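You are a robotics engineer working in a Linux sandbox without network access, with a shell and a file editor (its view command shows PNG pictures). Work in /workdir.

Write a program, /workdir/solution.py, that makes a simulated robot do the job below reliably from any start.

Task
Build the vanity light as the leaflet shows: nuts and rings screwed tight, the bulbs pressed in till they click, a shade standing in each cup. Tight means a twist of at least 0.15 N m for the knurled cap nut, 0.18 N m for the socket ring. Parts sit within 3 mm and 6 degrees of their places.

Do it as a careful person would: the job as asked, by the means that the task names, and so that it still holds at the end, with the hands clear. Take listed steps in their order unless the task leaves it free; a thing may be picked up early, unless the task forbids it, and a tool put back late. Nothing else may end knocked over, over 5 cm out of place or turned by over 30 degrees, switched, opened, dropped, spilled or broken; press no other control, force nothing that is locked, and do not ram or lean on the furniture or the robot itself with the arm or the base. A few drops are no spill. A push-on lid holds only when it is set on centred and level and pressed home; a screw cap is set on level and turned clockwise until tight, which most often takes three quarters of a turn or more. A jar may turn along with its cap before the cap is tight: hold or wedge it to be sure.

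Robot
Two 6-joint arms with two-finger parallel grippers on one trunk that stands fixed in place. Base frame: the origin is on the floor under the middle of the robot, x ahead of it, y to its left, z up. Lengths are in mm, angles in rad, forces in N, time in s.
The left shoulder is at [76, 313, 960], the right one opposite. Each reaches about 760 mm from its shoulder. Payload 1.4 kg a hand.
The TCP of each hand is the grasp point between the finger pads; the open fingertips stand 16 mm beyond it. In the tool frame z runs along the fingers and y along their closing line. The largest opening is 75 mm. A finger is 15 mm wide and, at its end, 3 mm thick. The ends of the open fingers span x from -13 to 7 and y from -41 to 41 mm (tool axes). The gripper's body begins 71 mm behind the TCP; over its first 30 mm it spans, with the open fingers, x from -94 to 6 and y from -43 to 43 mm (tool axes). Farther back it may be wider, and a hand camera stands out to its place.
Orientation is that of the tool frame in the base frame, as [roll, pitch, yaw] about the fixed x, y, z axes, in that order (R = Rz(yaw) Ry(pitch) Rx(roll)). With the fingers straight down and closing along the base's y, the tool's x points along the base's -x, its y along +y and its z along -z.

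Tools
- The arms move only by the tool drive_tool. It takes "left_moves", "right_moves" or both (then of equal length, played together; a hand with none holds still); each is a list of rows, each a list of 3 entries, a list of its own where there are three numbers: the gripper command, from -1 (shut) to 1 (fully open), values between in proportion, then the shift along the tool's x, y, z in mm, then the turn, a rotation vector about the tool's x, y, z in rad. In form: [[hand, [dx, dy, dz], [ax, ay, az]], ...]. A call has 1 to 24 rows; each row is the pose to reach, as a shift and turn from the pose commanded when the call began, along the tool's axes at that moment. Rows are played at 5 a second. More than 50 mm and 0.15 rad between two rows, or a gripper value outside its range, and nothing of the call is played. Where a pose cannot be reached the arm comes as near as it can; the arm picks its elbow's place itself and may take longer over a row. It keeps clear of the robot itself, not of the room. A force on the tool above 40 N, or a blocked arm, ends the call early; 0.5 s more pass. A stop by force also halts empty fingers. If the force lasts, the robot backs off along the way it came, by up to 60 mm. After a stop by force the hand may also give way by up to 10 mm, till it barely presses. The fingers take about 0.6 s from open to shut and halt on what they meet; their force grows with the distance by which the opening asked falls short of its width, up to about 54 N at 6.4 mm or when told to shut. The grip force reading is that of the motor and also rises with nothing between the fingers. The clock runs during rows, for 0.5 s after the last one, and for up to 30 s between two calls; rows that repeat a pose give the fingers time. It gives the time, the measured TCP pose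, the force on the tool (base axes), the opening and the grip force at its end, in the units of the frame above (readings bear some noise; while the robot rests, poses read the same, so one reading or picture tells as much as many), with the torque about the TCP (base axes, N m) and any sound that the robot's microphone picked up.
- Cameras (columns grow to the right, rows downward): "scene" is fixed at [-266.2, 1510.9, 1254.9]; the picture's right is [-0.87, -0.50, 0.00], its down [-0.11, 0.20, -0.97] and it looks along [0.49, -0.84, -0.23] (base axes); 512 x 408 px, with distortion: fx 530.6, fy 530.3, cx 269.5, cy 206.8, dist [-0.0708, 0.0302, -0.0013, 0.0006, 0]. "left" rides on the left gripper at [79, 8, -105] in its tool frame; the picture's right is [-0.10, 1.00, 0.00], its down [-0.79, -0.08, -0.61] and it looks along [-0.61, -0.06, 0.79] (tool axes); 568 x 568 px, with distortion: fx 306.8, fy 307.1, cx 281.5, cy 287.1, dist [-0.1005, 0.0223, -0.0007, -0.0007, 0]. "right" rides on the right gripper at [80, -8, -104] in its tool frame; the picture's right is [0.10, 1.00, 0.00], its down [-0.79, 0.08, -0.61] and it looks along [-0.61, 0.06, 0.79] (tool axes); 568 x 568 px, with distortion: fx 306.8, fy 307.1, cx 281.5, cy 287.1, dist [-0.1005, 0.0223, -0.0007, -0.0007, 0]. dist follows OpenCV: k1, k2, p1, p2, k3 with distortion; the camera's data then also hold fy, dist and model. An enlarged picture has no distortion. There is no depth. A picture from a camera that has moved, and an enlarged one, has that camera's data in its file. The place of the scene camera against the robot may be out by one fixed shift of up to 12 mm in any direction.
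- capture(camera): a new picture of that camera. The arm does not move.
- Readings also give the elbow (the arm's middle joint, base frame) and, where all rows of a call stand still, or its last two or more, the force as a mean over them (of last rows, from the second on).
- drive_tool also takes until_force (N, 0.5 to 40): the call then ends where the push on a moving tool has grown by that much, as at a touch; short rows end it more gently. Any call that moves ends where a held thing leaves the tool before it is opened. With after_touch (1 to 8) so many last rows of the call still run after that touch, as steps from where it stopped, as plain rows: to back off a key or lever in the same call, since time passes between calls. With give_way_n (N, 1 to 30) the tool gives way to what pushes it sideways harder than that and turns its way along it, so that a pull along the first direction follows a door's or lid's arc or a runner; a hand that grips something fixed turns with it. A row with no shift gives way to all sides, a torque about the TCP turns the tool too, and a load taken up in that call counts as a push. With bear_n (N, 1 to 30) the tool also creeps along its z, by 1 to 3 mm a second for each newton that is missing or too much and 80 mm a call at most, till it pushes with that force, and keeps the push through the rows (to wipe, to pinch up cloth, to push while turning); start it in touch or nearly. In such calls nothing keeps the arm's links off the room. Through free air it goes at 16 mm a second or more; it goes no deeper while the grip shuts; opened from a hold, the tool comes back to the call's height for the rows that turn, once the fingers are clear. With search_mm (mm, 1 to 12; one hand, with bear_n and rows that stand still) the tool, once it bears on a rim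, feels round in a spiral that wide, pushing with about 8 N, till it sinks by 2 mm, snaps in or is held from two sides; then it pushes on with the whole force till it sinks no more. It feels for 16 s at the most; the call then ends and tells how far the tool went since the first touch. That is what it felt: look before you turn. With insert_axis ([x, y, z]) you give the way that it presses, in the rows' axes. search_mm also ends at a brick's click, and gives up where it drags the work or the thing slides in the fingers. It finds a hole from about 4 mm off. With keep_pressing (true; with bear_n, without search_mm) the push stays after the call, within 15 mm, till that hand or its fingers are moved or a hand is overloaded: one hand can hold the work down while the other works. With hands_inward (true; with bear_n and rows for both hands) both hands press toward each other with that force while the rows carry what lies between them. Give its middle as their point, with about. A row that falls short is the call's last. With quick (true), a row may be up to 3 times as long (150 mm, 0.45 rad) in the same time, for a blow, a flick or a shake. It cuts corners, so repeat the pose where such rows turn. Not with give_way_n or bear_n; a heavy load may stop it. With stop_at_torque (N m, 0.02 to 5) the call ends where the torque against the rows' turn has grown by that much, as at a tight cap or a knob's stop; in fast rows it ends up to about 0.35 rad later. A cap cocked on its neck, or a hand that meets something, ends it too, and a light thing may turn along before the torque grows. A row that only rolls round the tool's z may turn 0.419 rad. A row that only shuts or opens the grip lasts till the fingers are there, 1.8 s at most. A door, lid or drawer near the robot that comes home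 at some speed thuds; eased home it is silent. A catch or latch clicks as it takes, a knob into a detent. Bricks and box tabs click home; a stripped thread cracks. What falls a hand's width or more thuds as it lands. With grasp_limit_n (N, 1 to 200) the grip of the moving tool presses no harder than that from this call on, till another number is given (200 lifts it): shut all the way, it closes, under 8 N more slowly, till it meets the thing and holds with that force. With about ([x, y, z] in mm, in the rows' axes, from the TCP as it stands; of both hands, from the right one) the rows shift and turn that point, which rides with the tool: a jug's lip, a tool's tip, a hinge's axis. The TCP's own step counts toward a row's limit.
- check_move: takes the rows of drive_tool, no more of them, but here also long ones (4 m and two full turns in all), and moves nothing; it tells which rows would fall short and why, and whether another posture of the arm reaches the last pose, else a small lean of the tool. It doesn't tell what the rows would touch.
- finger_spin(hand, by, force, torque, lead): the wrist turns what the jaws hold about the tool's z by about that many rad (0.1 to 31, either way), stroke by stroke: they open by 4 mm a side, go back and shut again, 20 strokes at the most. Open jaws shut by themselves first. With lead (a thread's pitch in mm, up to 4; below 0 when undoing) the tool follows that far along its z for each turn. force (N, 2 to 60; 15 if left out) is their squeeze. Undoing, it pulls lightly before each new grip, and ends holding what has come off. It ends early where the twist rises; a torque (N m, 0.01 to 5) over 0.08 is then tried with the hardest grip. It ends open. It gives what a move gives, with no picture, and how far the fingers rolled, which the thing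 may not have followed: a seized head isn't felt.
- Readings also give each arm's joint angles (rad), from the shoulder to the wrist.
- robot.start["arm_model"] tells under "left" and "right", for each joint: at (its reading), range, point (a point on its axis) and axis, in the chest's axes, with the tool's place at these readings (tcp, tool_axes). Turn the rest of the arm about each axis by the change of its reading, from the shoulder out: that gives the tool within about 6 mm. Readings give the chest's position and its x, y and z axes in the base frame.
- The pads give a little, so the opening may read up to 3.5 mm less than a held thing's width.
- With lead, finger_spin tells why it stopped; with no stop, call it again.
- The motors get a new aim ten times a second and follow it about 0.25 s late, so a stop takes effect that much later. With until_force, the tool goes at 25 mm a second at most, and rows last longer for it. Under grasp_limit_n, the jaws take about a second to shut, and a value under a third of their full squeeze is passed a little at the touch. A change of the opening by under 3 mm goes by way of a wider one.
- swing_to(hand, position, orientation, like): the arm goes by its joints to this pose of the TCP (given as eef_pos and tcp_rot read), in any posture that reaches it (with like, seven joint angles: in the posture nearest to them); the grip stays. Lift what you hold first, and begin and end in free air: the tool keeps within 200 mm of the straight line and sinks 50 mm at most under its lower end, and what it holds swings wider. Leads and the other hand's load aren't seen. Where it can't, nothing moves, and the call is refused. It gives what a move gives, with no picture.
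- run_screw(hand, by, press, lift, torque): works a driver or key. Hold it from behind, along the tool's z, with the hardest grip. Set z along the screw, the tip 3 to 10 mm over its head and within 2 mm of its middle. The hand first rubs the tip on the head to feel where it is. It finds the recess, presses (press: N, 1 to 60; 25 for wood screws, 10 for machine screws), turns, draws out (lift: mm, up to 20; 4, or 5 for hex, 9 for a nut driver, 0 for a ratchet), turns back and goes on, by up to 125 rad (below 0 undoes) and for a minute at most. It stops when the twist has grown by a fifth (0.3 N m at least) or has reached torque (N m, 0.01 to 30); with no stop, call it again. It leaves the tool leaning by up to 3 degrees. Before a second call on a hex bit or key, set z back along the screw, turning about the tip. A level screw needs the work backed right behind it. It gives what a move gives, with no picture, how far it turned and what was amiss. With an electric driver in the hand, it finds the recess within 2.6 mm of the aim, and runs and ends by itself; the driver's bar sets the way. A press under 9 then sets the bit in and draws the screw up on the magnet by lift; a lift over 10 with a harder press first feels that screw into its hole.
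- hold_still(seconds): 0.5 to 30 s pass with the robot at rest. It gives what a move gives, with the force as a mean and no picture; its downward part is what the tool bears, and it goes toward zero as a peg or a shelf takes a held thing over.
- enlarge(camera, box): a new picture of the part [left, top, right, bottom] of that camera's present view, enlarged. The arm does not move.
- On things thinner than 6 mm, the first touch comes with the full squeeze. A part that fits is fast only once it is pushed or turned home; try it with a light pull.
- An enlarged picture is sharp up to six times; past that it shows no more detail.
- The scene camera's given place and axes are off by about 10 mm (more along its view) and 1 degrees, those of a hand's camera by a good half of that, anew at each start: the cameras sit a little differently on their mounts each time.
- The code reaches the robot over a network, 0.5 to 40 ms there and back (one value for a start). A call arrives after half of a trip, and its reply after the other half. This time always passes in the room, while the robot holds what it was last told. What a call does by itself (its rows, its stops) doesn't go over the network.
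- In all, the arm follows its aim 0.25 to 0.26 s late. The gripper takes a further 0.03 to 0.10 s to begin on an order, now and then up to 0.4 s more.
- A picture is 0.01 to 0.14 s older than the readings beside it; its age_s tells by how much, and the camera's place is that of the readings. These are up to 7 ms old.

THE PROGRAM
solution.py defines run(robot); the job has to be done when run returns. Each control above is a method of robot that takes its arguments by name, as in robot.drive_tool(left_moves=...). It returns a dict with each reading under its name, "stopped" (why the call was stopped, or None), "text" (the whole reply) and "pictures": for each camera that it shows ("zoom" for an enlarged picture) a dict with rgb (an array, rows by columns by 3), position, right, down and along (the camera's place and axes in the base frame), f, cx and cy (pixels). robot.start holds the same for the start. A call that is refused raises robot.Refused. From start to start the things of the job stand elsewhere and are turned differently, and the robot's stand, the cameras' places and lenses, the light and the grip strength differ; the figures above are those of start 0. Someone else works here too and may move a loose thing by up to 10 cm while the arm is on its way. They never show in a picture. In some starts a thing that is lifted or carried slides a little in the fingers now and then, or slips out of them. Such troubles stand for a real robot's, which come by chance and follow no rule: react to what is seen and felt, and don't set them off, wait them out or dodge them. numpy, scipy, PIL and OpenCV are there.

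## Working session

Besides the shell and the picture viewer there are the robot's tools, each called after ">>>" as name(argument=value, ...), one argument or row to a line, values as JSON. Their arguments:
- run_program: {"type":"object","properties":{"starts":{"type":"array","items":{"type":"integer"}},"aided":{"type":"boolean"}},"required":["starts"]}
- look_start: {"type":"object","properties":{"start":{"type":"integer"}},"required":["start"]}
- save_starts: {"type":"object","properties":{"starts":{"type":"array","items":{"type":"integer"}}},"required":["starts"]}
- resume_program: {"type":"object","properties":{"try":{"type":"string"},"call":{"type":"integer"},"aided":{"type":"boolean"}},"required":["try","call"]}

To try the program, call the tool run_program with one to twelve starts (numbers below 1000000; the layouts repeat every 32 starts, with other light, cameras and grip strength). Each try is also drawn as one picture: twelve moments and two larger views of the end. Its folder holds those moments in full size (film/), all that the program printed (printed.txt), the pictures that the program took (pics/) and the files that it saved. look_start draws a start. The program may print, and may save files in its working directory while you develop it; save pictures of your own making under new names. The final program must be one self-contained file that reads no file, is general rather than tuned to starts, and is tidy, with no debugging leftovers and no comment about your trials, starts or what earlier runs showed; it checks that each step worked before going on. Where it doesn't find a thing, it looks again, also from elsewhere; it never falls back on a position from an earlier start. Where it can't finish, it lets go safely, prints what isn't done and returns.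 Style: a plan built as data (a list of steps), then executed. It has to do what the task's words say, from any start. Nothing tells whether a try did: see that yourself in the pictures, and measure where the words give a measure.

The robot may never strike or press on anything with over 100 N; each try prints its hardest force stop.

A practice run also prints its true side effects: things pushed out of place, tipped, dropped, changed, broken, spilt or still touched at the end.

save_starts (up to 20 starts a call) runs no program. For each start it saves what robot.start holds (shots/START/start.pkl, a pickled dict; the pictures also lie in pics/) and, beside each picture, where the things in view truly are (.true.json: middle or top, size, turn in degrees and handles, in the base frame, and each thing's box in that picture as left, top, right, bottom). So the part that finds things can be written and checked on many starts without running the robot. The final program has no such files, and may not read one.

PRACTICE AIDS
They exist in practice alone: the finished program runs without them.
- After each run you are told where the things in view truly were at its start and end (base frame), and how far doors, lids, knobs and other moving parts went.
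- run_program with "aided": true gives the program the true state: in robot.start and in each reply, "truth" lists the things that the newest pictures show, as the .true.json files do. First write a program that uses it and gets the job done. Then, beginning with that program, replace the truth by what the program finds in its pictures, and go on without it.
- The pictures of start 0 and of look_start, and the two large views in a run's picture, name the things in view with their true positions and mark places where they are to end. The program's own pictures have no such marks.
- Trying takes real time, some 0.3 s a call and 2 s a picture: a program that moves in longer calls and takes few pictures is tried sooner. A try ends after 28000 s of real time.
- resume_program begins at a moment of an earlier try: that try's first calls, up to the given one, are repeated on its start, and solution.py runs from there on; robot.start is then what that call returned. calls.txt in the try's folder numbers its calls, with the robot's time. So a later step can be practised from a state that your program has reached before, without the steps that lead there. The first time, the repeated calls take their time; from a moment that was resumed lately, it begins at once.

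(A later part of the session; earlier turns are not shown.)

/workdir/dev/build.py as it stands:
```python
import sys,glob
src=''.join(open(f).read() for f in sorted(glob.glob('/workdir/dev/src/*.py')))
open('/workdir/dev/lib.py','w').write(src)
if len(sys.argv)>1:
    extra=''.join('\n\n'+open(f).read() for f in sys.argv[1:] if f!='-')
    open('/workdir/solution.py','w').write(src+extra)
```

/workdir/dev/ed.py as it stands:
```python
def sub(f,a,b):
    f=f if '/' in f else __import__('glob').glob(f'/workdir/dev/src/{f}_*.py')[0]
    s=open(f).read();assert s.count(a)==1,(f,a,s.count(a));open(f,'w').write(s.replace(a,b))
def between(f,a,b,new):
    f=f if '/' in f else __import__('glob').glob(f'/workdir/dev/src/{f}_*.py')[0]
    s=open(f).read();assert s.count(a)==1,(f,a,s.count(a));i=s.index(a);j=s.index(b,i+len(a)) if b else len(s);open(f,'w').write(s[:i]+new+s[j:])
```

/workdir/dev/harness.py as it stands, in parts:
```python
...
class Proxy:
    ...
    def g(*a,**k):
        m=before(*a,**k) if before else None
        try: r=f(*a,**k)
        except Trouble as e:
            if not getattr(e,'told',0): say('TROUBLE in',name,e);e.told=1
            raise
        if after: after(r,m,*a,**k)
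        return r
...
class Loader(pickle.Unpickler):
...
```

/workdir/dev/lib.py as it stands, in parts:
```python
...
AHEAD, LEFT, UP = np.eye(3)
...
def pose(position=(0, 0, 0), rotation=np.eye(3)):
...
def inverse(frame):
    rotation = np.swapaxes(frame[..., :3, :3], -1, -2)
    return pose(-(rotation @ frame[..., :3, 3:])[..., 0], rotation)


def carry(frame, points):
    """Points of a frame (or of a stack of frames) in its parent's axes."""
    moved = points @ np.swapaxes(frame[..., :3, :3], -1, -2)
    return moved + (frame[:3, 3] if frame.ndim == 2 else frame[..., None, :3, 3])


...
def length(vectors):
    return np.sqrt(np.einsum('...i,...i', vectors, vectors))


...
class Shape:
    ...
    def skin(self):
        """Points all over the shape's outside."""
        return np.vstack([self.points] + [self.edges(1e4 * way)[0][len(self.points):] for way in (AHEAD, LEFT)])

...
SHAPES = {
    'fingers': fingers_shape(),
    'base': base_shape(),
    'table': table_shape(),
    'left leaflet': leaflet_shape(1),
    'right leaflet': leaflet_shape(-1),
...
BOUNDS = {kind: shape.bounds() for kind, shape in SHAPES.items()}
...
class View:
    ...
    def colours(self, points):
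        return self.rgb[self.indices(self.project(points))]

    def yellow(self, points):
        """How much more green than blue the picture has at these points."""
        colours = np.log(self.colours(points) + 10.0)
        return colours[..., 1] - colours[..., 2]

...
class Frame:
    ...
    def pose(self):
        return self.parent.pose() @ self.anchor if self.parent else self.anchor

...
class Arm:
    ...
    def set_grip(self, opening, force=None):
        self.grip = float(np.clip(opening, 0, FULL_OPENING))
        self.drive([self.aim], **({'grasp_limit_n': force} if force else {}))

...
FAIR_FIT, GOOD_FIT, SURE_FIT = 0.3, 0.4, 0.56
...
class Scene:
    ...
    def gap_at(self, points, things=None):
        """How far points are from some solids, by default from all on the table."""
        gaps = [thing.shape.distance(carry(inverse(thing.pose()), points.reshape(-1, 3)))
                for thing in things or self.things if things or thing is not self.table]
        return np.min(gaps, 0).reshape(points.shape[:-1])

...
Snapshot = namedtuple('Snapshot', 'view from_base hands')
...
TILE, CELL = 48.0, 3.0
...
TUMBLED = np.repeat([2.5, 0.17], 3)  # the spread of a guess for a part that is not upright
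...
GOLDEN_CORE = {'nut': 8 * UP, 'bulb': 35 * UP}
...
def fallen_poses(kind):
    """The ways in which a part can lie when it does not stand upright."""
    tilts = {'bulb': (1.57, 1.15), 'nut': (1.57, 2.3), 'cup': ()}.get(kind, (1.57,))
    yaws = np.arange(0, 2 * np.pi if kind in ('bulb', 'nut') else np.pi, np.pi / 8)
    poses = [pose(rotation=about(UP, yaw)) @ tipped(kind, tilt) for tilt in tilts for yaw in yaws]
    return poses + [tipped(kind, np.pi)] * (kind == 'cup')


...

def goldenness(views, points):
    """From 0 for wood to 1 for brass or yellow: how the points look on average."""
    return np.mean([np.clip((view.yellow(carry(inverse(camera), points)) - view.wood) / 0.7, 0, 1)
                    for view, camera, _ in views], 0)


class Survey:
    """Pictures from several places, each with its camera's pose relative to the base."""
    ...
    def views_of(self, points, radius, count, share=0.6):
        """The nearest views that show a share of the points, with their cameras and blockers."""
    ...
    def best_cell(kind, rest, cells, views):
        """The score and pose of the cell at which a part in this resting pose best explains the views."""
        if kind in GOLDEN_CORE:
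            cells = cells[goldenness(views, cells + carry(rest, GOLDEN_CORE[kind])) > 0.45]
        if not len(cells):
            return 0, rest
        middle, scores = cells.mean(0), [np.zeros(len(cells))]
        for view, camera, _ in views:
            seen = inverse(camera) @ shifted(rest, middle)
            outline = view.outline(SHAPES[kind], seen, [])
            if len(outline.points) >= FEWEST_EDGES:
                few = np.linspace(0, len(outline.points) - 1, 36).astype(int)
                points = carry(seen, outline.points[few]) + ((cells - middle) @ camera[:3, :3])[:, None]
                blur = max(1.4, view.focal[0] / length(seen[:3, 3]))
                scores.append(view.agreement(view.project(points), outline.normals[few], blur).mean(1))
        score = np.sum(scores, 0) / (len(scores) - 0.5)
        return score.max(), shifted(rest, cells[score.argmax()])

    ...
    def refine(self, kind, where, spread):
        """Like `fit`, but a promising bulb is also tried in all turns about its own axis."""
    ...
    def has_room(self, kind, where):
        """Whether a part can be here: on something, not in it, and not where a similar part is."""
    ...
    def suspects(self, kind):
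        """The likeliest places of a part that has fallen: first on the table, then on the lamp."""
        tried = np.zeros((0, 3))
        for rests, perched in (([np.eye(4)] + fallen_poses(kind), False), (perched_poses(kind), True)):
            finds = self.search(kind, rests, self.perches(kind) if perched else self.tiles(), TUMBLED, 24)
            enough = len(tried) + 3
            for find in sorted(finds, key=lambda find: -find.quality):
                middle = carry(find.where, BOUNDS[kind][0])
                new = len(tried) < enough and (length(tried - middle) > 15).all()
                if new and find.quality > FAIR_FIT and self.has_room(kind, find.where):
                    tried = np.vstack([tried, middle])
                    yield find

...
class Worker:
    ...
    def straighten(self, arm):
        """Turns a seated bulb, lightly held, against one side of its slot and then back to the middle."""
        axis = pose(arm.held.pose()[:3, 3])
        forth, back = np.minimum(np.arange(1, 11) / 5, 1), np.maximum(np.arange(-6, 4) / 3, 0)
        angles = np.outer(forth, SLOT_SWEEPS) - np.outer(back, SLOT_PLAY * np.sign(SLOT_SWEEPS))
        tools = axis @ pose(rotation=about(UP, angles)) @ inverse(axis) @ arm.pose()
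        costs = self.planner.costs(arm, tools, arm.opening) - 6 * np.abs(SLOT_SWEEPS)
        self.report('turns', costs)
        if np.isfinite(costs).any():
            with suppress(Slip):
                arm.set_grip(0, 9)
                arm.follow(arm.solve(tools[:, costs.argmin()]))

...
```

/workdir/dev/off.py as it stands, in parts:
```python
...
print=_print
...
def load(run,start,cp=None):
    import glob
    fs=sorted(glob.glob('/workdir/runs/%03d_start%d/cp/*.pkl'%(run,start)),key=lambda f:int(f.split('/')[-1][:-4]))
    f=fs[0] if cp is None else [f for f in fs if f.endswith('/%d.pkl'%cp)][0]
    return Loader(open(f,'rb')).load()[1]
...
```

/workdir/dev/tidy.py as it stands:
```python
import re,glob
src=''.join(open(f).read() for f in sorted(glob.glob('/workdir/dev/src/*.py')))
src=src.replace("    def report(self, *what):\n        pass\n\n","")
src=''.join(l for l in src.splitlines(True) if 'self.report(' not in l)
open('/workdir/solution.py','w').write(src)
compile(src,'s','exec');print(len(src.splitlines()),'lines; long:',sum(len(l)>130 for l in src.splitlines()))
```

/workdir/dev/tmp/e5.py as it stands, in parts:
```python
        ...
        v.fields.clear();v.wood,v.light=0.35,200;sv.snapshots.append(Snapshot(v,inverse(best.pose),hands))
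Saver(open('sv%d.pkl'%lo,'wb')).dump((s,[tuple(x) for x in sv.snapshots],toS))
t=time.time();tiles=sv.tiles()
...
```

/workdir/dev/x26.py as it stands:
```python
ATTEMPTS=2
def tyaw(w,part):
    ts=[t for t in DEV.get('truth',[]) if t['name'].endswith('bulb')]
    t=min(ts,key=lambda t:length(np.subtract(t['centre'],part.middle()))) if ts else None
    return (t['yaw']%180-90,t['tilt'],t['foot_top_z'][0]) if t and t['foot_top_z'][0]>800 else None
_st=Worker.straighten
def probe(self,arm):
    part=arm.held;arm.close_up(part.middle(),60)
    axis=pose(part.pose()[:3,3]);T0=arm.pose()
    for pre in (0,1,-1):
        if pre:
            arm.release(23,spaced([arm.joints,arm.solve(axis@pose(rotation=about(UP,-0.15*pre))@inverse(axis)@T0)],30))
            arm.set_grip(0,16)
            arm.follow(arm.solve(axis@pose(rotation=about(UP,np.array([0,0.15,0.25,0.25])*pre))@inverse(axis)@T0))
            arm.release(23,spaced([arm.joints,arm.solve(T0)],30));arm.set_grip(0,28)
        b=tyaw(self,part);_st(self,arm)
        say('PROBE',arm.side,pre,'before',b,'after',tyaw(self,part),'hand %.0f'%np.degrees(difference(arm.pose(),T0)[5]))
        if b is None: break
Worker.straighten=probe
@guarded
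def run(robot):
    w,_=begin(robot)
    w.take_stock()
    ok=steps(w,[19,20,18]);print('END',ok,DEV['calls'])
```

```bash
cd /workdir/dev/tmp; cat > e6.py <<'E'
exec(open('/workdir/dev/off.py').read())
s,snaps,toS=Loader(open('sv%s.pkl'%sys.argv[1],'rb')).load();sv=Survey(s);sv.snapshots=[Snapshot(*x) for x in snaps]
tiles=sv.tiles();rests=[np.eye(4)]+fallen_poses('bulb')
gs=sorted([(*sv.best_cell('bulb',r,c,v),v) for c,v in tiles for r in rests],key=lambda g:-g[0])
k=0
for i,(sc,wh,v) in enumerate(gs):
    m=carry(inverse(toS)@wh,BOUNDS['bulb'][0]);true=length(m[:2]-[632,203])<20
    if i<8 or (true and k<4):
        k+=true;core=carry(wh,GOLDEN_CORE['bulb'])
        col=np.mean([x.colours(carry(inverse(c),core)) for x,c,_ in v],0)
        f=sv.refine('bulb',wh,TUMBLED) if true else None
        print(i,'TRUE'*int(true),'%.2f'%sc,m.round(0),wh[:3,2],'gap %.1f'%s.gap_at(carry(wh,SHAPES['bulb'].skin())).min(),'gold %.2f'%goldenness(v,core),col.round(0),f and ('%.2f'%f.quality,sv.has_room('bulb',f.where),f.where[:3,2]))
E
(python3 e6.py 983 > a.txt 2>&1 & python3 e6.py 1022 > b.txt 2>&1; wait); cat a.txt; echo; cat b.txt; ls ../../runs/0[45]*/sv/*.pkl | wc -l; grep -h "FALLEN? [a-z]" ../../runs/0[45]*/log.txt | awk '{print $4}' | sort | uniq -c
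```

```text
Traceback (most recent call last):
  File "/workdir/dev/tmp/e6.py", line 2, in <module>
    s,snaps,toS=Loader(open('sv%s.pkl'%sys.argv[1],'rb')).load();sv=Survey(s);sv.snapshots=[Snapshot(*x) for x in snaps]
                ~~~~~~~~~~~~~~~~~~~~~~~~~~~~~~~~~~~~~~~~~~~~~~^^
TypeError: 'type' object cannot be interpreted as an integer

Traceback (most recent call last):
  File "/workdir/dev/tmp/e6.py", line 2, in <module>
    s,snaps,toS=Loader(open('sv%s.pkl'%sys.argv[1],'rb')).load();sv=Survey(s);sv.snapshots=[Snapshot(*x) for x in snaps]
                ~~~~~~~~~~~~~~~~~~~~~~~~~~~~~~~~~~~~~~~~~~~~~~^^
TypeError: 'type' object cannot be interpreted as an integer
57
      7 bar
     18 bulb
      6 nut
```

```bash
cd /workdir/dev/tmp; sed -i "s/^Saver(open/DEV['robot']=type('R',(),{'Refused':KeyError});Saver(open/; /^t=time.time();tiles/,\$d" e5.py
( (python3 e5.py 983 1002; python3 e6.py 983) > a.txt 2>&1 & (python3 e5.py 1022 1041; python3 e6.py 1022) > b.txt 2>&1; wait); cat a.txt; echo; cat b.txt
```

```text
984 0.49; 986 0.57; 988 0.61; 990 0.60; 992 0.57; 994 0.57; 996 0.67; 998 0.50; 1000 0.57; 0  0.33 [ 556. -171.  748.] [ 0.  1.  0.] gap -4.8 gold 0.66 [ 57.  13.   0.] None
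1  0.32 [ 556. -105.  748.] [ 0.  1.  0.] gap -4.6 gold 0.53 [ 55.  15.   2.] None
2  0.29 [ 559.   27.  756.] [ 0.    0.91  0.41] gap -5.4 gold 0.62 [ 75.  37.  13.] None
3  0.28 [ 559.   84.  756.] [ 0.    0.91  0.41] gap -5.3 gold 0.45 [ 79.  43.  19.] None
4  0.28 [556. -84. 748.] [ 0.  1.  0.] gap -4.6 gold 0.55 [ 53.  12.   0.] None
5  0.28 [559. -48. 757.] [ 0.    0.91  0.41] gap -5.6 gold 0.53 [ 76.  38.  14.] None
6  0.28 [ 550. -156.  757.] [-0.35  0.84  0.41] gap -5.1 gold 0.48 [ 79.  34.  14.] None
7  0.27 [ 556. -156.  748.] [-0. -1.  0.] gap -4.7 gold 0.53 [ 54.  12.   0.] None
27 TRUE 0.22 [ 637.  201.  747.] [-0.92 -0.38  0.  ] gap 29.7 gold 0.71 [ 238.  205.   83.] ('0.25', np.False_, array([-0.89, -0.13,  0.44]))
33 TRUE 0.21 [ 628.  204.  756.] [-0.91  0.    0.41] gap 32.3 gold 0.96 [ 238.  197.   65.] ('0.27', np.False_, array([-0.85, -0.04,  0.53]))
40 TRUE 0.18 [ 622.  201.  756.] [ 0.65  0.65  0.41] gap 28.6 gold 0.89 [ 243.  206.   71.] ('0.22', np.True_, array([ 0.78,  0.53,  0.33]))
41 TRUE 0.18 [ 628.  201.  756.] [-0.84 -0.35  0.41] gap 33.8 gold 0.72 [ 246.  217.   87.] ('0.27', np.False_, array([-0.88, -0.12,  0.45]))

1023 0.57; 1025 0.55; 1027 0.48; 1029 0.56; 1031 0.58; 1033 0.55; 1035 0.49; 1037 0.50; 1039 0.49; 0  0.29 [ 556. -159.  748.] [ 0.  1.  0.] gap -4.7 gold 0.70 [ 72.  26.   6.] None
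1  0.27 [ 550.   48.  756.] [-0.35  0.84  0.41] gap -4.9 gold 0.52 [ 85.  40.  18.] None
2  0.27 [556. -93. 748.] [ 0.  1.  0.] gap -4.6 gold 0.58 [ 56.  14.   0.] None
3  0.26 [ 556. -108.  748.] [ 0.  1.  0.] gap -4.6 gold 0.60 [ 67.  22.   5.] None
4  0.25 [ 559.   27.  756.] [ 0.    0.91  0.41] gap -5.4 gold 0.60 [ 72.  35.  12.] None
5  0.25 [559. -60. 757.] [ 0.    0.91  0.41] gap -5.7 gold 0.51 [ 69.  35.  13.] None
6  0.25 [ 559.   75.  756.] [ 0.    0.91  0.41] gap -5.3 gold 0.49 [ 66.  34.  13.] None
7  0.25 [559. -27. 757.] [ 0.    0.91  0.41] gap -5.6 gold 0.51 [ 64.  31.  10.] None
29 TRUE 0.19 [ 628.  213.  756.] [-0.91  0.    0.41] gap 40.3 gold 0.52 [ 210.  166.   80.] ('0.17', np.True_, array([-0.89, -0.1 ,  0.45]))
44 TRUE 0.17 [ 625.  204.  756.] [ 0.65  0.65  0.41] gap 31.6 gold 0.86 [ 246.  209.   72.] ('0.15', np.True_, array([ 0.81,  0.55,  0.21]))
57 TRUE 0.16 [ 628.  201.  747.] [ 0.92  0.38  0.  ] gap 33.3 gold 0.59 [ 219.  174.   76.] ('0.16', np.True_, array([ 0.9 ,  0.43,  0.08]))
73 TRUE 0.15 [ 637.  210.  747.] [-1.  0.  0.] gap 33.2 gold 0.46 [ 184.  138.   75.] ('0.20', np.False_, array([-0.92, -0.37,  0.1 ]))
```

```bash
cd /workdir/dev; cat > _e.py <<'E'
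from ed import *
sub('g','''def goldenness(views, points):
    """From 0 for wood to 1 for brass or yellow: how the points look on average."""
    return np.mean([np.clip((view.yellow(carry(inverse(camera), points)) - view.wood) / 0.7, 0, 1)
                    for view, camera, _ in views], 0)
''','''def goldenness(kind, views, points):
    """From 0 for wood to 1 for brass or yellow: how the points look on average. A bulb is never dark."""
    shares = []
    for view, camera, _ in views:
        seen = carry(inverse(camera), points)
        bright = view.colours(seen)[..., 1] >= 0.3 * view.light * (kind == 'bulb')
        shares.append(bright * np.clip((view.yellow(seen) - view.wood) / 0.7, 0, 1))
    return np.mean(shares, 0)
''')
sub('g','cells = cells[goldenness(views, cells','cells = cells[goldenness(kind, views, cells')
sub('g','''            enough = len(tried) + 3
''','''            enough = len(tried) + 3
            least = 0.1 if kind == 'bulb' and not perched else FAIR_FIT  # from afar, yellow on wood has faint edges
''')
sub('g','if new and find.quality > FAIR_FIT and','if new and find.quality > least and')
sub('i',"forth, back = np.minimum(np.arange(1, 11) / 5, 1), np.maximum(np.arange(-6, 4) / 3, 0)","forth, back = np.minimum(np.arange(1, 24) / 14, 1), np.maximum(np.arange(-16, 7) / 6, 0)")
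sub('i',"arm.set_grip(0, 9)","arm.set_grip(0, 16)")
E
python3 _e.py; python3 build.py harness.py x26.py; cd tmp; cat > e7.py <<'E'
exec(open('/workdir/dev/off.py').read())
import glob,itertools
par=int(sys.argv[1]);name=(983,1022)[par]
s,snaps,toS=Loader(open('sv%s.pkl'%name,'rb')).load();sv=Survey(s);sv.snapshots=[Snapshot(*x) for x in snaps]
print(name,[('%.2f'%f.quality,carry(inverse(toS)@f.where,BOUNDS['bulb'][0]).round(0)) for f in itertools.islice(sv.suspects('bulb'),2)],flush=True)
cases=[]
for lg in sorted(glob.glob('/workdir/runs/0[45]*/log.txt'))[::-1]:
    L=open(lg).read().split('\n')
    for i,l in enumerate(L):
        if 'FALLEN? bulb' in l: cases.append((lg,int(l.split()[0]),[x[12:90] for x in L[i:i+90] if 'FOUND' in x][:1]))
for lg,c,found in cases[:10][par::2]:
    try: scene,snaps,what=Loader(open(lg[:-7]+'sv/%d.pkl'%c,'rb')).load()
    except Exception as e: print(lg,'unreadable');continue
    sv=Survey(scene);sv.snapshots=[Snapshot(*x) for x in snaps]
    known=[t for t in scene.things if t.kind=='bulb']
    gold=['%.2f'%goldenness('bulb',v,carry(t.pose(),35*UP)) for t in known if (v:=sv.views_of(carry(t.pose(),np.array([12*UP,20*UP])),TILE,6))]
    print(lg[14:-8],c,found,'known',gold,[('%.2f'%f.quality,carry(f.where,BOUNDS['bulb'][0]).round(0)) for f in itertools.islice(sv.suspects('bulb'),1)],flush=True)
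E
(timeout 110 python3 e7.py 0 > a.txt 2>&1 & timeout 110 python3 e7.py 1 > b.txt 2>&1; wait); cat a.txt b.txt
```

```text
983 [('0.18', array([ 640.,  204.,  747.])), ('0.17', array([ 573., -221.,  762.]))]
058_start5 40 ['FOUND 0.64 [484. -40. 767.] [ 0. -0.  1.] True 3'] known [] [('0.42', array([485., -41., 766.]))]
055_start31 40 ['FOUND 0.61 [ 637.   61.  766.] [-0.01 -0.01  1.  ] True 4'] known [] [('0.43', array([ 637.,   61.,  766.]))]
052_start47 40 ['FOUND 0.69 [478. -50. 754.] [ 0.89  0.04  0.45] True 3'] known [] [('0.58', array([480., -50., 754.]))]
050_start22 40 ['FOUND 0.52 [543. -64. 767.] [ 0.02  0.    1.  ] True 3'] known [] [('0.40', array([544., -64., 767.]))]
046_start139 40 ['FOUND 0.60 [ 437. -192.  767.] [ 0.01 -0.01  1.  ] True 3'] known [] [('0.41', array([ 438., -193.,  767.]))]
1022 [('0.38', array([649., -68., 753.])), ('0.22', array([ 652., -104.,  753.]))]
056_start31 40 ['FOUND 0.61 [ 637.   61.  767.] [-0.02 -0.01  1.  ] True 3'] known [] [('0.45', array([ 638.,   61.,  766.]))]
052_start55 40 ['FOUND 0.67 [ 452. -188.  749.] [-0.05 -1.    0.  ] True 3'] known [] [('0.53', array([ 452., -188.,  748.]))]
050_start54 40 ['FOUND 0.56 [544. -64. 767.] [ 0.02  0.    1.  ] True 3'] known [] [('0.40', array([545., -64., 767.]))]
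049_start23 40 ['FOUND 0.65 [ 483. -152.  748.] [ 0.16 -0.99  0.  ] True 3'] known [] [('0.54', array([ 484., -153.,  748.]))]
046_start136 40 ['FOUND 0.64 [ 464.   72.  748.] [ 0.39  0.92  0.  ] True 3'] known [] [('0.52', array([ 465.,   71.,  747.]))]
```

>>> run_program(
  starts=[6,14],
  aided=true,
)

```text
start 6: the program ran to its end; ended at 331 s after 173 calls; force stops 0; side effects: none; picture: runs/060_start6/film.png
truly, at the start (base frame, mm): cover bar middle [320.0, 18.0, 744.0], turned -92.0 degrees; stem sleeve middle [421.0, 198.0, 750.0], turned 55.0 degrees; shade cup middle [411.0, 294.0, 748.0], turned -81.0 degrees; opal shade middle [334.0, -223.0, 782.0], turned -55.0 degrees; stem sleeve middle [279.0, 282.0, 750.0], turned 109.0 degrees; shade cup middle [689.0, 299.0, 748.0], turned 118.0 degrees; opal shade middle [485.0, -270.0, 782.0], turned -76.0 degrees; stem sleeve middle [486.0, 0.0, 750.0], turned 26.0 degrees; shade cup middle [590.0, 293.0, 748.0], turned -81.0 degrees; opal shade middle [567.0, -254.0, 782.0], turned 15.0 degrees; knurled cap nut middle [402.0, 108.0, 749.0], turned -177.0 degrees; knurled cap nut middle [407.0, -251.0, 749.0], turned -170.0 degrees; socket ring middle [425.0, -204.0, 753.0], turned 2.0 degrees; capsule bulb middle [507.0, 233.0, 766.0], turned 138.0 degrees; socket ring middle [454.0, -105.0, 753.0], turned 84.0 degrees; capsule bulb middle [326.0, 241.0, 766.0], turned -7.0 degrees
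truly, at the end (base frame, mm): cover bar middle [320.0, 18.0, 744.0], turned -92.0 degrees; stem sleeve middle [421.0, 198.0, 750.0], turned 55.0 degrees; shade cup middle [411.0, 294.0, 748.0], turned -81.0 degrees; opal shade middle [334.0, -223.0, 782.0], turned -55.0 degrees; stem sleeve middle [279.0, 282.0, 750.0], turned 109.0 degrees; shade cup middle [689.0, 299.0, 748.0], turned 118.0 degrees; opal shade middle [485.0, -270.0, 782.0], turned -76.0 degrees; stem sleeve middle [486.0, 0.0, 750.0], turned 26.0 degrees; shade cup middle [590.0, 293.0, 748.0], turned -81.0 degrees; opal shade middle [567.0, -254.0, 782.0], turned 15.0 degrees; knurled cap nut middle [402.0, 108.0, 749.0], turned -177.0 degrees; knurled cap nut middle [407.0, -251.0, 749.0], turned -170.0 degrees; socket ring middle [425.0, -204.0, 753.0], turned 2.0 degrees; capsule bulb middle [540.0, 130.0, 848.0], turned 87.0 degrees; socket ring middle [454.0, -105.0, 753.0], turned 84.0 degrees; capsule bulb middle [540.0, -90.0, 848.0], turned -91.0 degrees
END True 173

start 14: the program ran to its end; ended at 319 s after 167 calls; force stops 0; side effects: none; picture: runs/060_start14/film.png
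truly, at the start (base frame, mm): cover bar middle [424.0, -3.0, 744.0], turned -90.0 degrees; stem sleeve middle [566.0, 180.0, 750.0], turned 12.0 degrees; shade cup middle [414.0, 260.0, 748.0], turned 41.0 degrees; opal shade middle [544.0, -197.0, 782.0], turned -22.0 degrees; stem sleeve middle [492.0, -124.0, 750.0], turned -36.0 degrees; shade cup middle [633.0, 252.0, 748.0], turned 169.0 degrees; opal shade middle [770.0, -302.0, 782.0], turned 87.0 degrees; stem sleeve middle [496.0, 73.0, 750.0], turned -99.0 degrees; shade cup middle [741.0, 241.0, 748.0], turned 120.0 degrees; opal shade middle [635.0, -258.0, 782.0], turned -13.0 degrees; knurled cap nut middle [490.0, 293.0, 749.0], turned -106.0 degrees; knurled cap nut middle [480.0, -260.0, 749.0], turned -109.0 degrees; socket ring middle [571.0, -333.0, 753.0], turned 11.0 degrees; capsule bulb middle [497.0, -49.0, 766.0], turned 142.0 degrees; socket ring middle [537.0, -279.0, 753.0], turned -13.0 degrees; capsule bulb middle [444.0, -329.0, 766.0], turned 115.0 degrees
truly, at the end (base frame, mm): cover bar middle [424.0, -3.0, 744.0], turned -90.0 degrees; stem sleeve middle [566.0, 180.0, 750.0], turned 12.0 degrees; shade cup middle [414.0, 260.0, 748.0], turned 41.0 degrees; opal shade middle [544.0, -197.0, 782.0], turned -22.0 degrees; stem sleeve middle [492.0, -124.0, 750.0], turned -36.0 degrees; shade cup middle [633.0, 252.0, 748.0], turned 169.0 degrees; opal shade middle [770.0, -302.0, 782.0], turned 87.0 degrees; stem sleeve middle [496.0, 73.0, 750.0], turned -99.0 degrees; shade cup middle [741.0, 241.0, 748.0], turned 120.0 degrees; opal shade middle [635.0, -258.0, 782.0], turned -13.0 degrees; knurled cap nut middle [490.0, 293.0, 749.0], turned -106.0 degrees; knurled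 cap nut middle [480.0, -260.0, 749.0], turned -109.0 degrees; socket ring middle [571.0, -333.0, 753.0], turned 11.0 degrees; capsule bulb middle [640.0, -140.0, 848.0], turned 92.0 degrees; socket ring middle [537.0, -279.0, 753.0], turned -13.0 degrees; capsule bulb middle [640.0, -30.0, 848.0], turned 89.0 degrees
END True 167
```

```bash
cd /workdir/runs; for s in 6 14; do echo == $s; grep "PROBE\|TEXT\|TROUBLE" 060_start$s/log.txt | cut -c12-200; done; cd ../dev; python3 build.py; python3 tidy.py; python3 lint.py | grep -v "unused local"; cp ../solution.py tidy_v4.py; cp -r src src_v14; diff tidy_v3.py tidy_v4.py
```

```text
== 6
   TEXT drive_tool None heard: snap
 PROBE left 0 before (0.0, 0, 821.0) after (-3.0, 0, 821.0) hand 19
 PROBE left 1 before (7.0, 0, 821.0) after (-2.0, 0, 821.0) hand 19
 PROBE left -1 before (-7.0, 0, 821.0) after (-2.0, 0, 821.0) hand 20
   TEXT drive_tool None heard: snap
 PROBE right 0 before (-1.0, 1, 821.0) after (0.0, 0, 821.0) hand 20
 PROBE right 1 before (7.0, 0, 821.0) after (-1.0, 0, 821.0) hand 19
 PROBE right -1 before (-7.0, 0, 821.0) after (-1.0, 0, 821.0) hand 20
   TEXT drive_tool None heard: snap
 PROBE left 0 before (-3.0, 0, 821.0) after (-3.0, 0, 821.0) hand 20
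 PROBE left 1 before (-3.0, 0, 821.0) after (-3.0, 0, 821.0) hand 20
 PROBE left -1 before (-3.0, 0, 821.0) after (-3.0, 0, 821.0) hand 20
== 14
   TEXT drive_tool None heard: snap
 PROBE left 0 before None after None hand 20
   TEXT drive_tool None heard: snap
 PROBE right 0 before (5.0, 0, 821.0) after (0.0, 0, 821.0) hand -19
 PROBE right 1 before (7.0, 0, 821.0) after (0.0, 0, 821.0) hand -20
 PROBE right -1 before (-7.0, 0, 821.0) after (2.0, 0, 821.0) hand -20
   TEXT drive_tool None heard: snap
 PROBE right 0 before (1.0, 2, 821.0) after (-1.0, 0, 821.0) hand -19
 PROBE right 1 before (7.0, 0, 821.0) after (-1.0, 0, 821.0) hand -20
 PROBE right -1 before (-7.0, 0, 821.0) after (-1.0, 0, 821.0) hand -20
2416 lines; long: 0
unused globals ['grasps_of', 'run']
stored only set()
[]
1186,1189c1186,1193
< def goldenness(views, points):
<     """From 0 for wood to 1 for brass or yellow: how the points look on average."""
<     return np.mean([np.clip((view.yellow(carry(inverse(camera), points)) - view.wood) / 0.7, 0, 1)
<                     for view, camera, _ in views], 0)
---
> def goldenness(kind, views, points):
>     """From 0 for wood to 1 for brass or yellow: how the points look on average. A bulb is never dark."""
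>     shares = []
>     for view, camera, _ in views:
>         seen = carry(inverse(camera), points)
>         bright = view.colours(seen)[..., 1] >= 0.3 * view.light * (kind == 'bulb')
>         shares.append(bright * np.clip((view.yellow(seen) - view.wood) / 0.7, 0, 1))
>     return np.mean(shares, 0)
1304c1308
<             cells = cells[goldenness(views, cells + carry(rest, GOLDEN_CORE[kind])) > 0.45]
---
>             cells = cells[goldenness(kind, views, cells + carry(rest, GOLDEN_CORE[kind])) > 0.45]
1413a1418
>             least = 0.1 if kind == 'bulb' and not perched else FAIR_FIT  # from afar, yellow on wood has faint edges
1417c1422
<                 if new and find.quality > FAIR_FIT and self.has_room(kind, find.where):
---
>                 if new and find.quality > least and self.has_room(kind, find.where):
1839c1844,1845
< SLOT_PLAY = 0.22  # rad that a bulb can turn to either side in its socket, with the give of the pads
---
> SLOT_PLAY = 0.27  # rad that the hand turns to bring a bulb from one side of its slot to the middle
> SLOT_SWEEPS = np.outer([-1, 1], (0.3, 0.4, 0.5, 0.6)).ravel()  # the longer, the surer a bulb is to reach a side
2205c2211,2212
<         angles = SLOT_PLAY * np.add.outer([1, 0, -1, -1, -1, -0.5, 0], [0, 1, -1])
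---
>         forth, back = np.minimum(np.arange(1, 24) / 14, 1), np.maximum(np.arange(-16, 7) / 6, 0)
>         angles = np.outer(forth, SLOT_SWEEPS) - np.outer(back, SLOT_PLAY * np.sign(SLOT_SWEEPS))
2207c2214
<         costs = self.planner.costs(arm, tools, arm.opening)
---
>         costs = self.planner.costs(arm, tools, arm.opening) - 6 * np.abs(SLOT_SWEEPS)
2210c2217
<                 arm.set_grip(0, 9)
---
>                 arm.set_grip(0, 16)
```

>>> run_program(
  starts=[256,257,258,260,261,264],
)

```text
start 256: the program ran to its end; ended at 2391 s after 1063 calls; force stops 0; side effects: none; picture: runs/061_start256/film.png
truly, at the start (base frame, mm): cover bar middle [380.0, 45.0, 744.0], turned -90.0 degrees; stem sleeve middle [364.0, 270.0, 750.0], turned -100.0 degrees; shade cup middle [435.0, 274.0, 748.0], turned -89.0 degrees; opal shade middle [520.0, -196.0, 782.0], turned -145.0 degrees; stem sleeve middle [461.0, 131.0, 750.0], turned -12.0 degrees; shade cup middle [561.0, 300.0, 748.0], turned 107.0 degrees; opal shade middle [383.0, -212.0, 782.0], turned 157.0 degrees; stem sleeve middle [522.0, 231.0, 750.0], turned 3.0 degrees; shade cup middle [727.0, 310.0, 748.0], turned -179.0 degrees; opal shade middle [490.0, -286.0, 782.0], turned 73.0 degrees; knurled cap nut middle [447.0, 49.0, 749.0], turned -113.0 degrees; knurled cap nut middle [394.0, -282.0, 749.0], turned -144.0 degrees; socket ring middle [608.0, -263.0, 753.0], turned 114.0 degrees; capsule bulb middle [548.0, -29.0, 766.0], turned -46.0 degrees; socket ring middle [487.0, -93.0, 753.0], turned -99.0 degrees; capsule bulb middle [474.0, -24.0, 766.0], turned 168.0 degrees
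truly, at the end (base frame, mm): cover bar middle [590.0, 19.0, 774.0], turned -90.0 degrees; stem sleeve middle [590.0, 19.0, 789.0], turned -121.0 degrees; shade cup middle [591.0, 131.0, 807.0], turned -160.0 degrees; opal shade middle [590.0, 20.0, 845.0], turned -153.0 degrees; stem sleeve middle [590.0, -91.0, 789.0], turned -43.0 degrees; shade cup middle [589.0, 21.0, 807.0], turned 75.0 degrees; opal shade middle [591.0, 131.0, 845.0], turned -162.0 degrees; stem sleeve middle [590.0, 130.0, 789.0], turned -7.0 degrees; shade cup middle [591.0, -90.0, 807.0], turned 140.0 degrees; opal shade middle [592.0, -90.0, 845.0], turned 125.0 degrees; knurled cap nut middle [590.0, 75.0, 788.0], turned -111.0 degrees; knurled cap nut middle [590.0, -35.0, 788.0], turned 146.0 degrees; socket ring middle [590.0, -90.0, 816.0], turned 72.0 degrees; capsule bulb middle [590.0, -90.0, 848.0], turned 89.0 degrees
put on the bar at +0 mm: the left hand lost its hold
put on the shade at +0 mm: the left hand lost its hold
The lamp is built.

start 257: the program ran to its end; ended at 1894 s after 857 calls; force stops 0; side effects: none; picture: runs/061_start257/film.png
truly, at the start (base frame, mm): cover bar middle [272.0, 16.0, 744.0], turned -90.0 degrees; stem sleeve middle [303.0, 248.0, 750.0], turned -79.0 degrees; shade cup middle [349.0, 80.0, 748.0], turned 5.0 degrees; opal shade middle [266.0, -196.0, 782.0], turned -173.0 degrees; stem sleeve middle [354.0, 321.0, 750.0], turned 68.0 degrees; shade cup middle [432.0, 359.0, 748.0], turned 128.0 degrees; opal shade middle [471.0, -213.0, 782.0], turned -65.0 degrees; stem sleeve middle [512.0, 359.0, 750.0], turned 170.0 degrees; shade cup middle [621.0, 361.0, 748.0], turned 26.0 degrees; opal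 shade middle [708.0, -204.0, 782.0], turned -106.0 degrees; knurled cap nut middle [362.0, 203.0, 749.0], turned 1.0 degrees; knurled cap nut middle [346.0, -48.0, 749.0], turned -6.0 degrees; socket ring middle [433.0, 41.0, 753.0], turned -122.0 degrees; capsule bulb middle [237.0, 226.0, 766.0], turned 110.0 degrees; socket ring middle [411.0, -35.0, 753.0], turned 119.0 degrees; capsule bulb middle [247.0, 287.0, 766.0], turned -65.0 degrees
truly, at the end (base frame, mm): cover bar middle [490.0, 70.0, 774.0], turned -90.0 degrees; stem sleeve middle [490.0, -40.0, 789.0], turned -131.0 degrees; shade cup middle [491.0, -40.0, 807.0], turned 29.0 degrees; opal shade middle [490.0, 179.0, 845.0], turned -124.0 degrees; stem sleeve middle [490.0, 180.0, 789.0], turned 128.0 degrees; shade cup middle [489.0, 179.0, 807.0], turned 108.0 degrees; opal shade middle [491.0, -40.0, 845.0], turned -45.0 degrees; stem sleeve middle [490.0, 71.0, 789.0], turned 136.0 degrees; shade cup middle [489.0, 71.0, 807.0], turned -5.0 degrees; opal shade middle [491.0, 72.0, 845.0], turned -91.0 degrees; knurled cap nut middle [490.0, 15.0, 788.0], turned -65.0 degrees; knurled cap nut middle [490.0, 125.0, 788.0], turned 20.0 degrees; capsule bulb middle [490.0, -40.0, 848.0], turned 91.0 degrees; socket ring middle [490.0, -40.0, 816.0], turned -64.0 degrees; capsule bulb middle [490.0, 180.0, 848.0], turned -92.0 degrees
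put on the sleeve at -110 mm: the left hand lost its hold
put on the cup at +110 mm: the right hand lost its hold
The lamp is built.

start 258: the program ran to its end; ended at 1702 s after 746 calls; force stops 0; side effects: none; picture: runs/061_start258/film.png
truly, at the start (base frame, mm): cover bar middle [311.0, -72.0, 744.0], turned -90.0 degrees; stem sleeve middle [464.0, 122.0, 750.0], turned -61.0 degrees; shade cup middle [336.0, 181.0, 748.0], turned -73.0 degrees; opal shade middle [354.0, -361.0, 782.0], turned 110.0 degrees; stem sleeve middle [423.0, 180.0, 750.0], turned 51.0 degrees; shade cup middle [490.0, 229.0, 748.0], turned 176.0 degrees; opal shade middle [405.0, -282.0, 782.0], turned 171.0 degrees; stem sleeve middle [397.0, -34.0, 750.0], turned -32.0 degrees; shade cup middle [557.0, 145.0, 748.0], turned -96.0 degrees; opal shade middle [692.0, -353.0, 782.0], turned 151.0 degrees; knurled cap nut middle [379.0, 59.0, 749.0], turned 126.0 degrees; knurled cap nut middle [510.0, -293.0, 749.0], turned 124.0 degrees; socket ring middle [455.0, -187.0, 753.0], turned 102.0 degrees; capsule bulb middle [344.0, -298.0, 766.0], turned -115.0 degrees; socket ring middle [390.0, -199.0, 753.0], turned -172.0 degrees; capsule bulb middle [297.0, -300.0, 766.0], turned -137.0 degrees
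truly, at the end (base frame, mm): cover bar middle [539.0, -80.0, 774.0], turned -90.0 degrees; stem sleeve middle [540.0, -79.0, 789.0], turned -82.0 degrees; shade cup middle [539.0, -190.0, 807.0], turned -114.0 degrees; opal shade middle [538.0, -190.0, 845.0], turned -151.0 degrees; stem sleeve middle [540.0, 30.0, 789.0], turned 32.0 degrees; shade cup middle [539.0, -80.0, 807.0], turned 175.0 degrees; opal shade middle [539.0, -80.0, 845.0], turned -109.0 degrees; stem sleeve middle [539.0, -190.0, 789.0], turned -50.0 degrees; shade cup middle [540.0, 30.0, 807.0], turned -88.0 degrees; opal shade middle [539.0, 30.0, 845.0], turned -178.0 degrees; knurled cap nut middle [540.0, -135.0, 788.0], turned 77.0 degrees; knurled cap nut middle [540.0, -25.0, 788.0], turned 156.0 degrees; socket ring middle [540.0, -190.0, 816.0], turned 66.0 degrees; capsule bulb middle [540.0, -190.0, 848.0], turned 88.0 degrees; socket ring middle [540.0, 30.0, 816.0], turned -164.0 degrees; capsule bulb middle [540.0, -80.0, 848.0], turned -92.0 degrees
The lamp is built.

start 260: the program ran to its end; ended at 1851 s after 821 calls; force stops 0; side effects: none; picture: runs/061_start260/film.png
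truly, at the start (base frame, mm): cover bar middle [328.0, -80.0, 744.0], turned -90.0 degrees; stem sleeve middle [399.0, 144.0, 750.0], turned -128.0 degrees; shade cup middle [321.0, 211.0, 748.0], turned -86.0 degrees; opal shade middle [421.0, -349.0, 782.0], turned 131.0 degrees; stem sleeve middle [412.0, 45.0, 750.0], turned 160.0 degrees; shade cup middle [455.0, 210.0, 748.0], turned -91.0 degrees; opal shade middle [501.0, -326.0, 782.0], turned -1.0 degrees; stem sleeve middle [342.0, 139.0, 750.0], turned -11.0 degrees; shade cup middle [561.0, 164.0, 748.0], turned -91.0 degrees; opal shade middle [697.0, -382.0, 782.0], turned 169.0 degrees; knurled cap nut middle [628.0, 177.0, 749.0], turned 168.0 degrees; knurled cap nut middle [347.0, -315.0, 749.0], turned 80.0 degrees; socket ring middle [437.0, -199.0, 753.0], turned -118.0 degrees; capsule bulb middle [561.0, -294.0, 766.0], turned 16.0 degrees; socket ring middle [340.0, -379.0, 753.0], turned -149.0 degrees; capsule bulb middle [410.0, -253.0, 766.0], turned 179.0 degrees
truly, at the end (base frame, mm): cover bar middle [540.0, -80.0, 774.0], turned -90.0 degrees; stem sleeve middle [540.0, -81.0, 789.0], turned -148.0 degrees; shade cup middle [539.0, -190.0, 807.0], turned -135.0 degrees; opal shade middle [538.0, -190.0, 845.0], turned 102.0 degrees; stem sleeve middle [540.0, 30.0, 789.0], turned 160.0 degrees; shade cup middle [540.0, 31.0, 807.0], turned -132.0 degrees; opal shade middle [540.0, -79.0, 845.0], turned 18.0 degrees; stem sleeve middle [540.0, -190.0, 789.0], turned -52.0 degrees; shade cup middle [540.0, -80.0, 807.0], turned -121.0 degrees; opal shade middle [539.0, 30.0, 845.0], turned -151.0 degrees; knurled cap nut middle [540.0, -25.0, 788.0], turned 145.0 degrees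; knurled cap nut middle [540.0, -135.0, 788.0], turned 3.0 degrees; socket ring middle [540.0, 30.0, 816.0], turned -114.0 degrees; capsule bulb middle [540.0, -190.0, 848.0], turned 91.0 degrees; socket ring middle [540.0, -190.0, 816.0], turned 152.0 degrees; capsule bulb middle [540.0, -80.0, 848.0], turned -88.0 degrees
put on the cup at +110 mm: the cup is not where it should be
The lamp is built.

start 261: the program ran to its end; ended at 1767 s after 763 calls; force stops 0; side effects: none; picture: runs/061_start261/film.png
truly, at the start (base frame, mm): cover bar middle [328.0, -30.0, 744.0], turned -90.0 degrees; stem sleeve middle [340.0, 243.0, 750.0], turned 60.0 degrees; shade cup middle [407.0, 77.0, 748.0], turned 93.0 degrees; opal shade middle [372.0, -275.0, 782.0], turned 19.0 degrees; stem sleeve middle [398.0, 3.0, 750.0], turned 137.0 degrees; shade cup middle [466.0, 178.0, 748.0], turned -87.0 degrees; opal shade middle [504.0, -279.0, 782.0], turned 21.0 degrees; stem sleeve middle [527.0, 251.0, 750.0], turned -5.0 degrees; shade cup middle [741.0, 267.0, 748.0], turned -19.0 degrees; opal shade middle [585.0, -287.0, 782.0], turned 158.0 degrees; knurled cap nut middle [404.0, 179.0, 749.0], turned -76.0 degrees; knurled cap nut middle [694.0, -311.0, 749.0], turned -24.0 degrees; socket ring middle [461.0, -186.0, 753.0], turned -155.0 degrees; capsule bulb middle [495.0, -133.0, 766.0], turned 144.0 degrees; socket ring middle [413.0, -124.0, 753.0], turned 53.0 degrees; capsule bulb middle [492.0, -43.0, 766.0], turned 60.0 degrees
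truly, at the end (base frame, mm): cover bar middle [540.0, -30.0, 774.0], turned -90.0 degrees; stem sleeve middle [540.0, -30.0, 789.0], turned 31.0 degrees; shade cup middle [539.0, -140.0, 807.0], turned 41.0 degrees; opal shade middle [539.0, 80.0, 845.0], turned 55.0 degrees; stem sleeve middle [539.0, -140.0, 789.0], turned 116.0 degrees; shade cup middle [539.0, 80.0, 807.0], turned -107.0 degrees; opal shade middle [539.0, -140.0, 845.0], turned 31.0 degrees; stem sleeve middle [540.0, 80.0, 789.0], turned -20.0 degrees; shade cup middle [539.0, -29.0, 807.0], turned -16.0 degrees; opal shade middle [540.0, -30.0, 845.0], turned -170.0 degrees; knurled cap nut middle [540.0, 25.0, 788.0], turned -132.0 degrees; knurled cap nut middle [540.0, -85.0, 788.0], turned -49.0 degrees; socket ring middle [540.0, -140.0, 816.0], turned -168.0 degrees; capsule bulb middle [540.0, -30.0, 848.0], turned 89.0 degrees; capsule bulb middle [540.0, -140.0, 848.0], turned 92.0 degrees; capsule bulb middle [540.0, 80.0, 848.0], turned -89.0 degrees
The lamp is built.

start 264: the program ran to its end; ended at 1888 s after 803 calls; force stops 0; side effects: none; picture: runs/061_start264/film.png
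truly, at the start (base frame, mm): cover bar middle [319.0, -30.0, 744.0], turned -86.0 degrees; stem sleeve middle [511.0, 263.0, 750.0], turned 60.0 degrees; shade cup middle [330.0, 230.0, 748.0], turned 49.0 degrees; opal shade middle [455.0, -335.0, 782.0], turned -35.0 degrees; stem sleeve middle [405.0, 131.0, 750.0], turned -62.0 degrees; shade cup middle [425.0, 254.0, 748.0], turned -152.0 degrees; opal shade middle [308.0, -327.0, 782.0], turned 154.0 degrees; stem sleeve middle [409.0, 69.0, 750.0], turned -72.0 degrees; shade cup middle [636.0, 227.0, 748.0], turned -55.0 degrees; opal shade middle [587.0, -340.0, 782.0], turned -130.0 degrees; knurled cap nut middle [462.0, 185.0, 749.0], turned -70.0 degrees; knurled cap nut middle [386.0, -256.0, 749.0], turned -162.0 degrees; socket ring middle [381.0, -318.0, 753.0], turned -40.0 degrees; capsule bulb middle [475.0, 72.0, 748.0], turned 157.0 degrees; socket ring middle [304.0, -256.0, 753.0], turned 33.0 degrees; capsule bulb middle [449.0, -141.0, 766.0], turned -162.0 degrees
truly, at the end (base frame, mm): cover bar middle [540.0, -31.0, 774.0], turned -90.0 degrees; stem sleeve middle [540.0, 80.0, 789.0], turned 40.0 degrees; shade cup middle [539.0, -140.0, 807.0], turned 0.0 degrees; opal shade middle [538.0, -141.0, 845.0], turned -66.0 degrees; stem sleeve middle [540.0, -30.0, 789.0], turned -82.0 degrees; shade cup middle [540.0, 80.0, 807.0], turned -113.0 degrees; opal shade middle [540.0, 80.0, 845.0], turned -167.0 degrees; stem sleeve middle [539.0, -140.0, 789.0], turned -100.0 degrees; shade cup middle [540.0, -29.0, 807.0], turned -74.0 degrees; opal shade middle [538.0, -30.0, 845.0], turned -71.0 degrees; knurled cap nut middle [540.0, 25.0, 788.0], turned -65.0 degrees; knurled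 cap nut middle [540.0, -85.0, 788.0], turned -107.0 degrees; socket ring middle [540.0, -140.0, 816.0], turned -55.0 degrees; capsule bulb middle [540.0, -140.0, 848.0], turned -93.0 degrees
The lamp is built.
```

```bash
cd /workdir; cmp solution.py dev/tidy_v4.py && echo same; ls runs | tail -8
```

```text
same
060_start14
060_start6
061_start256
061_start257
061_start258
061_start260
061_start261
061_start264
```

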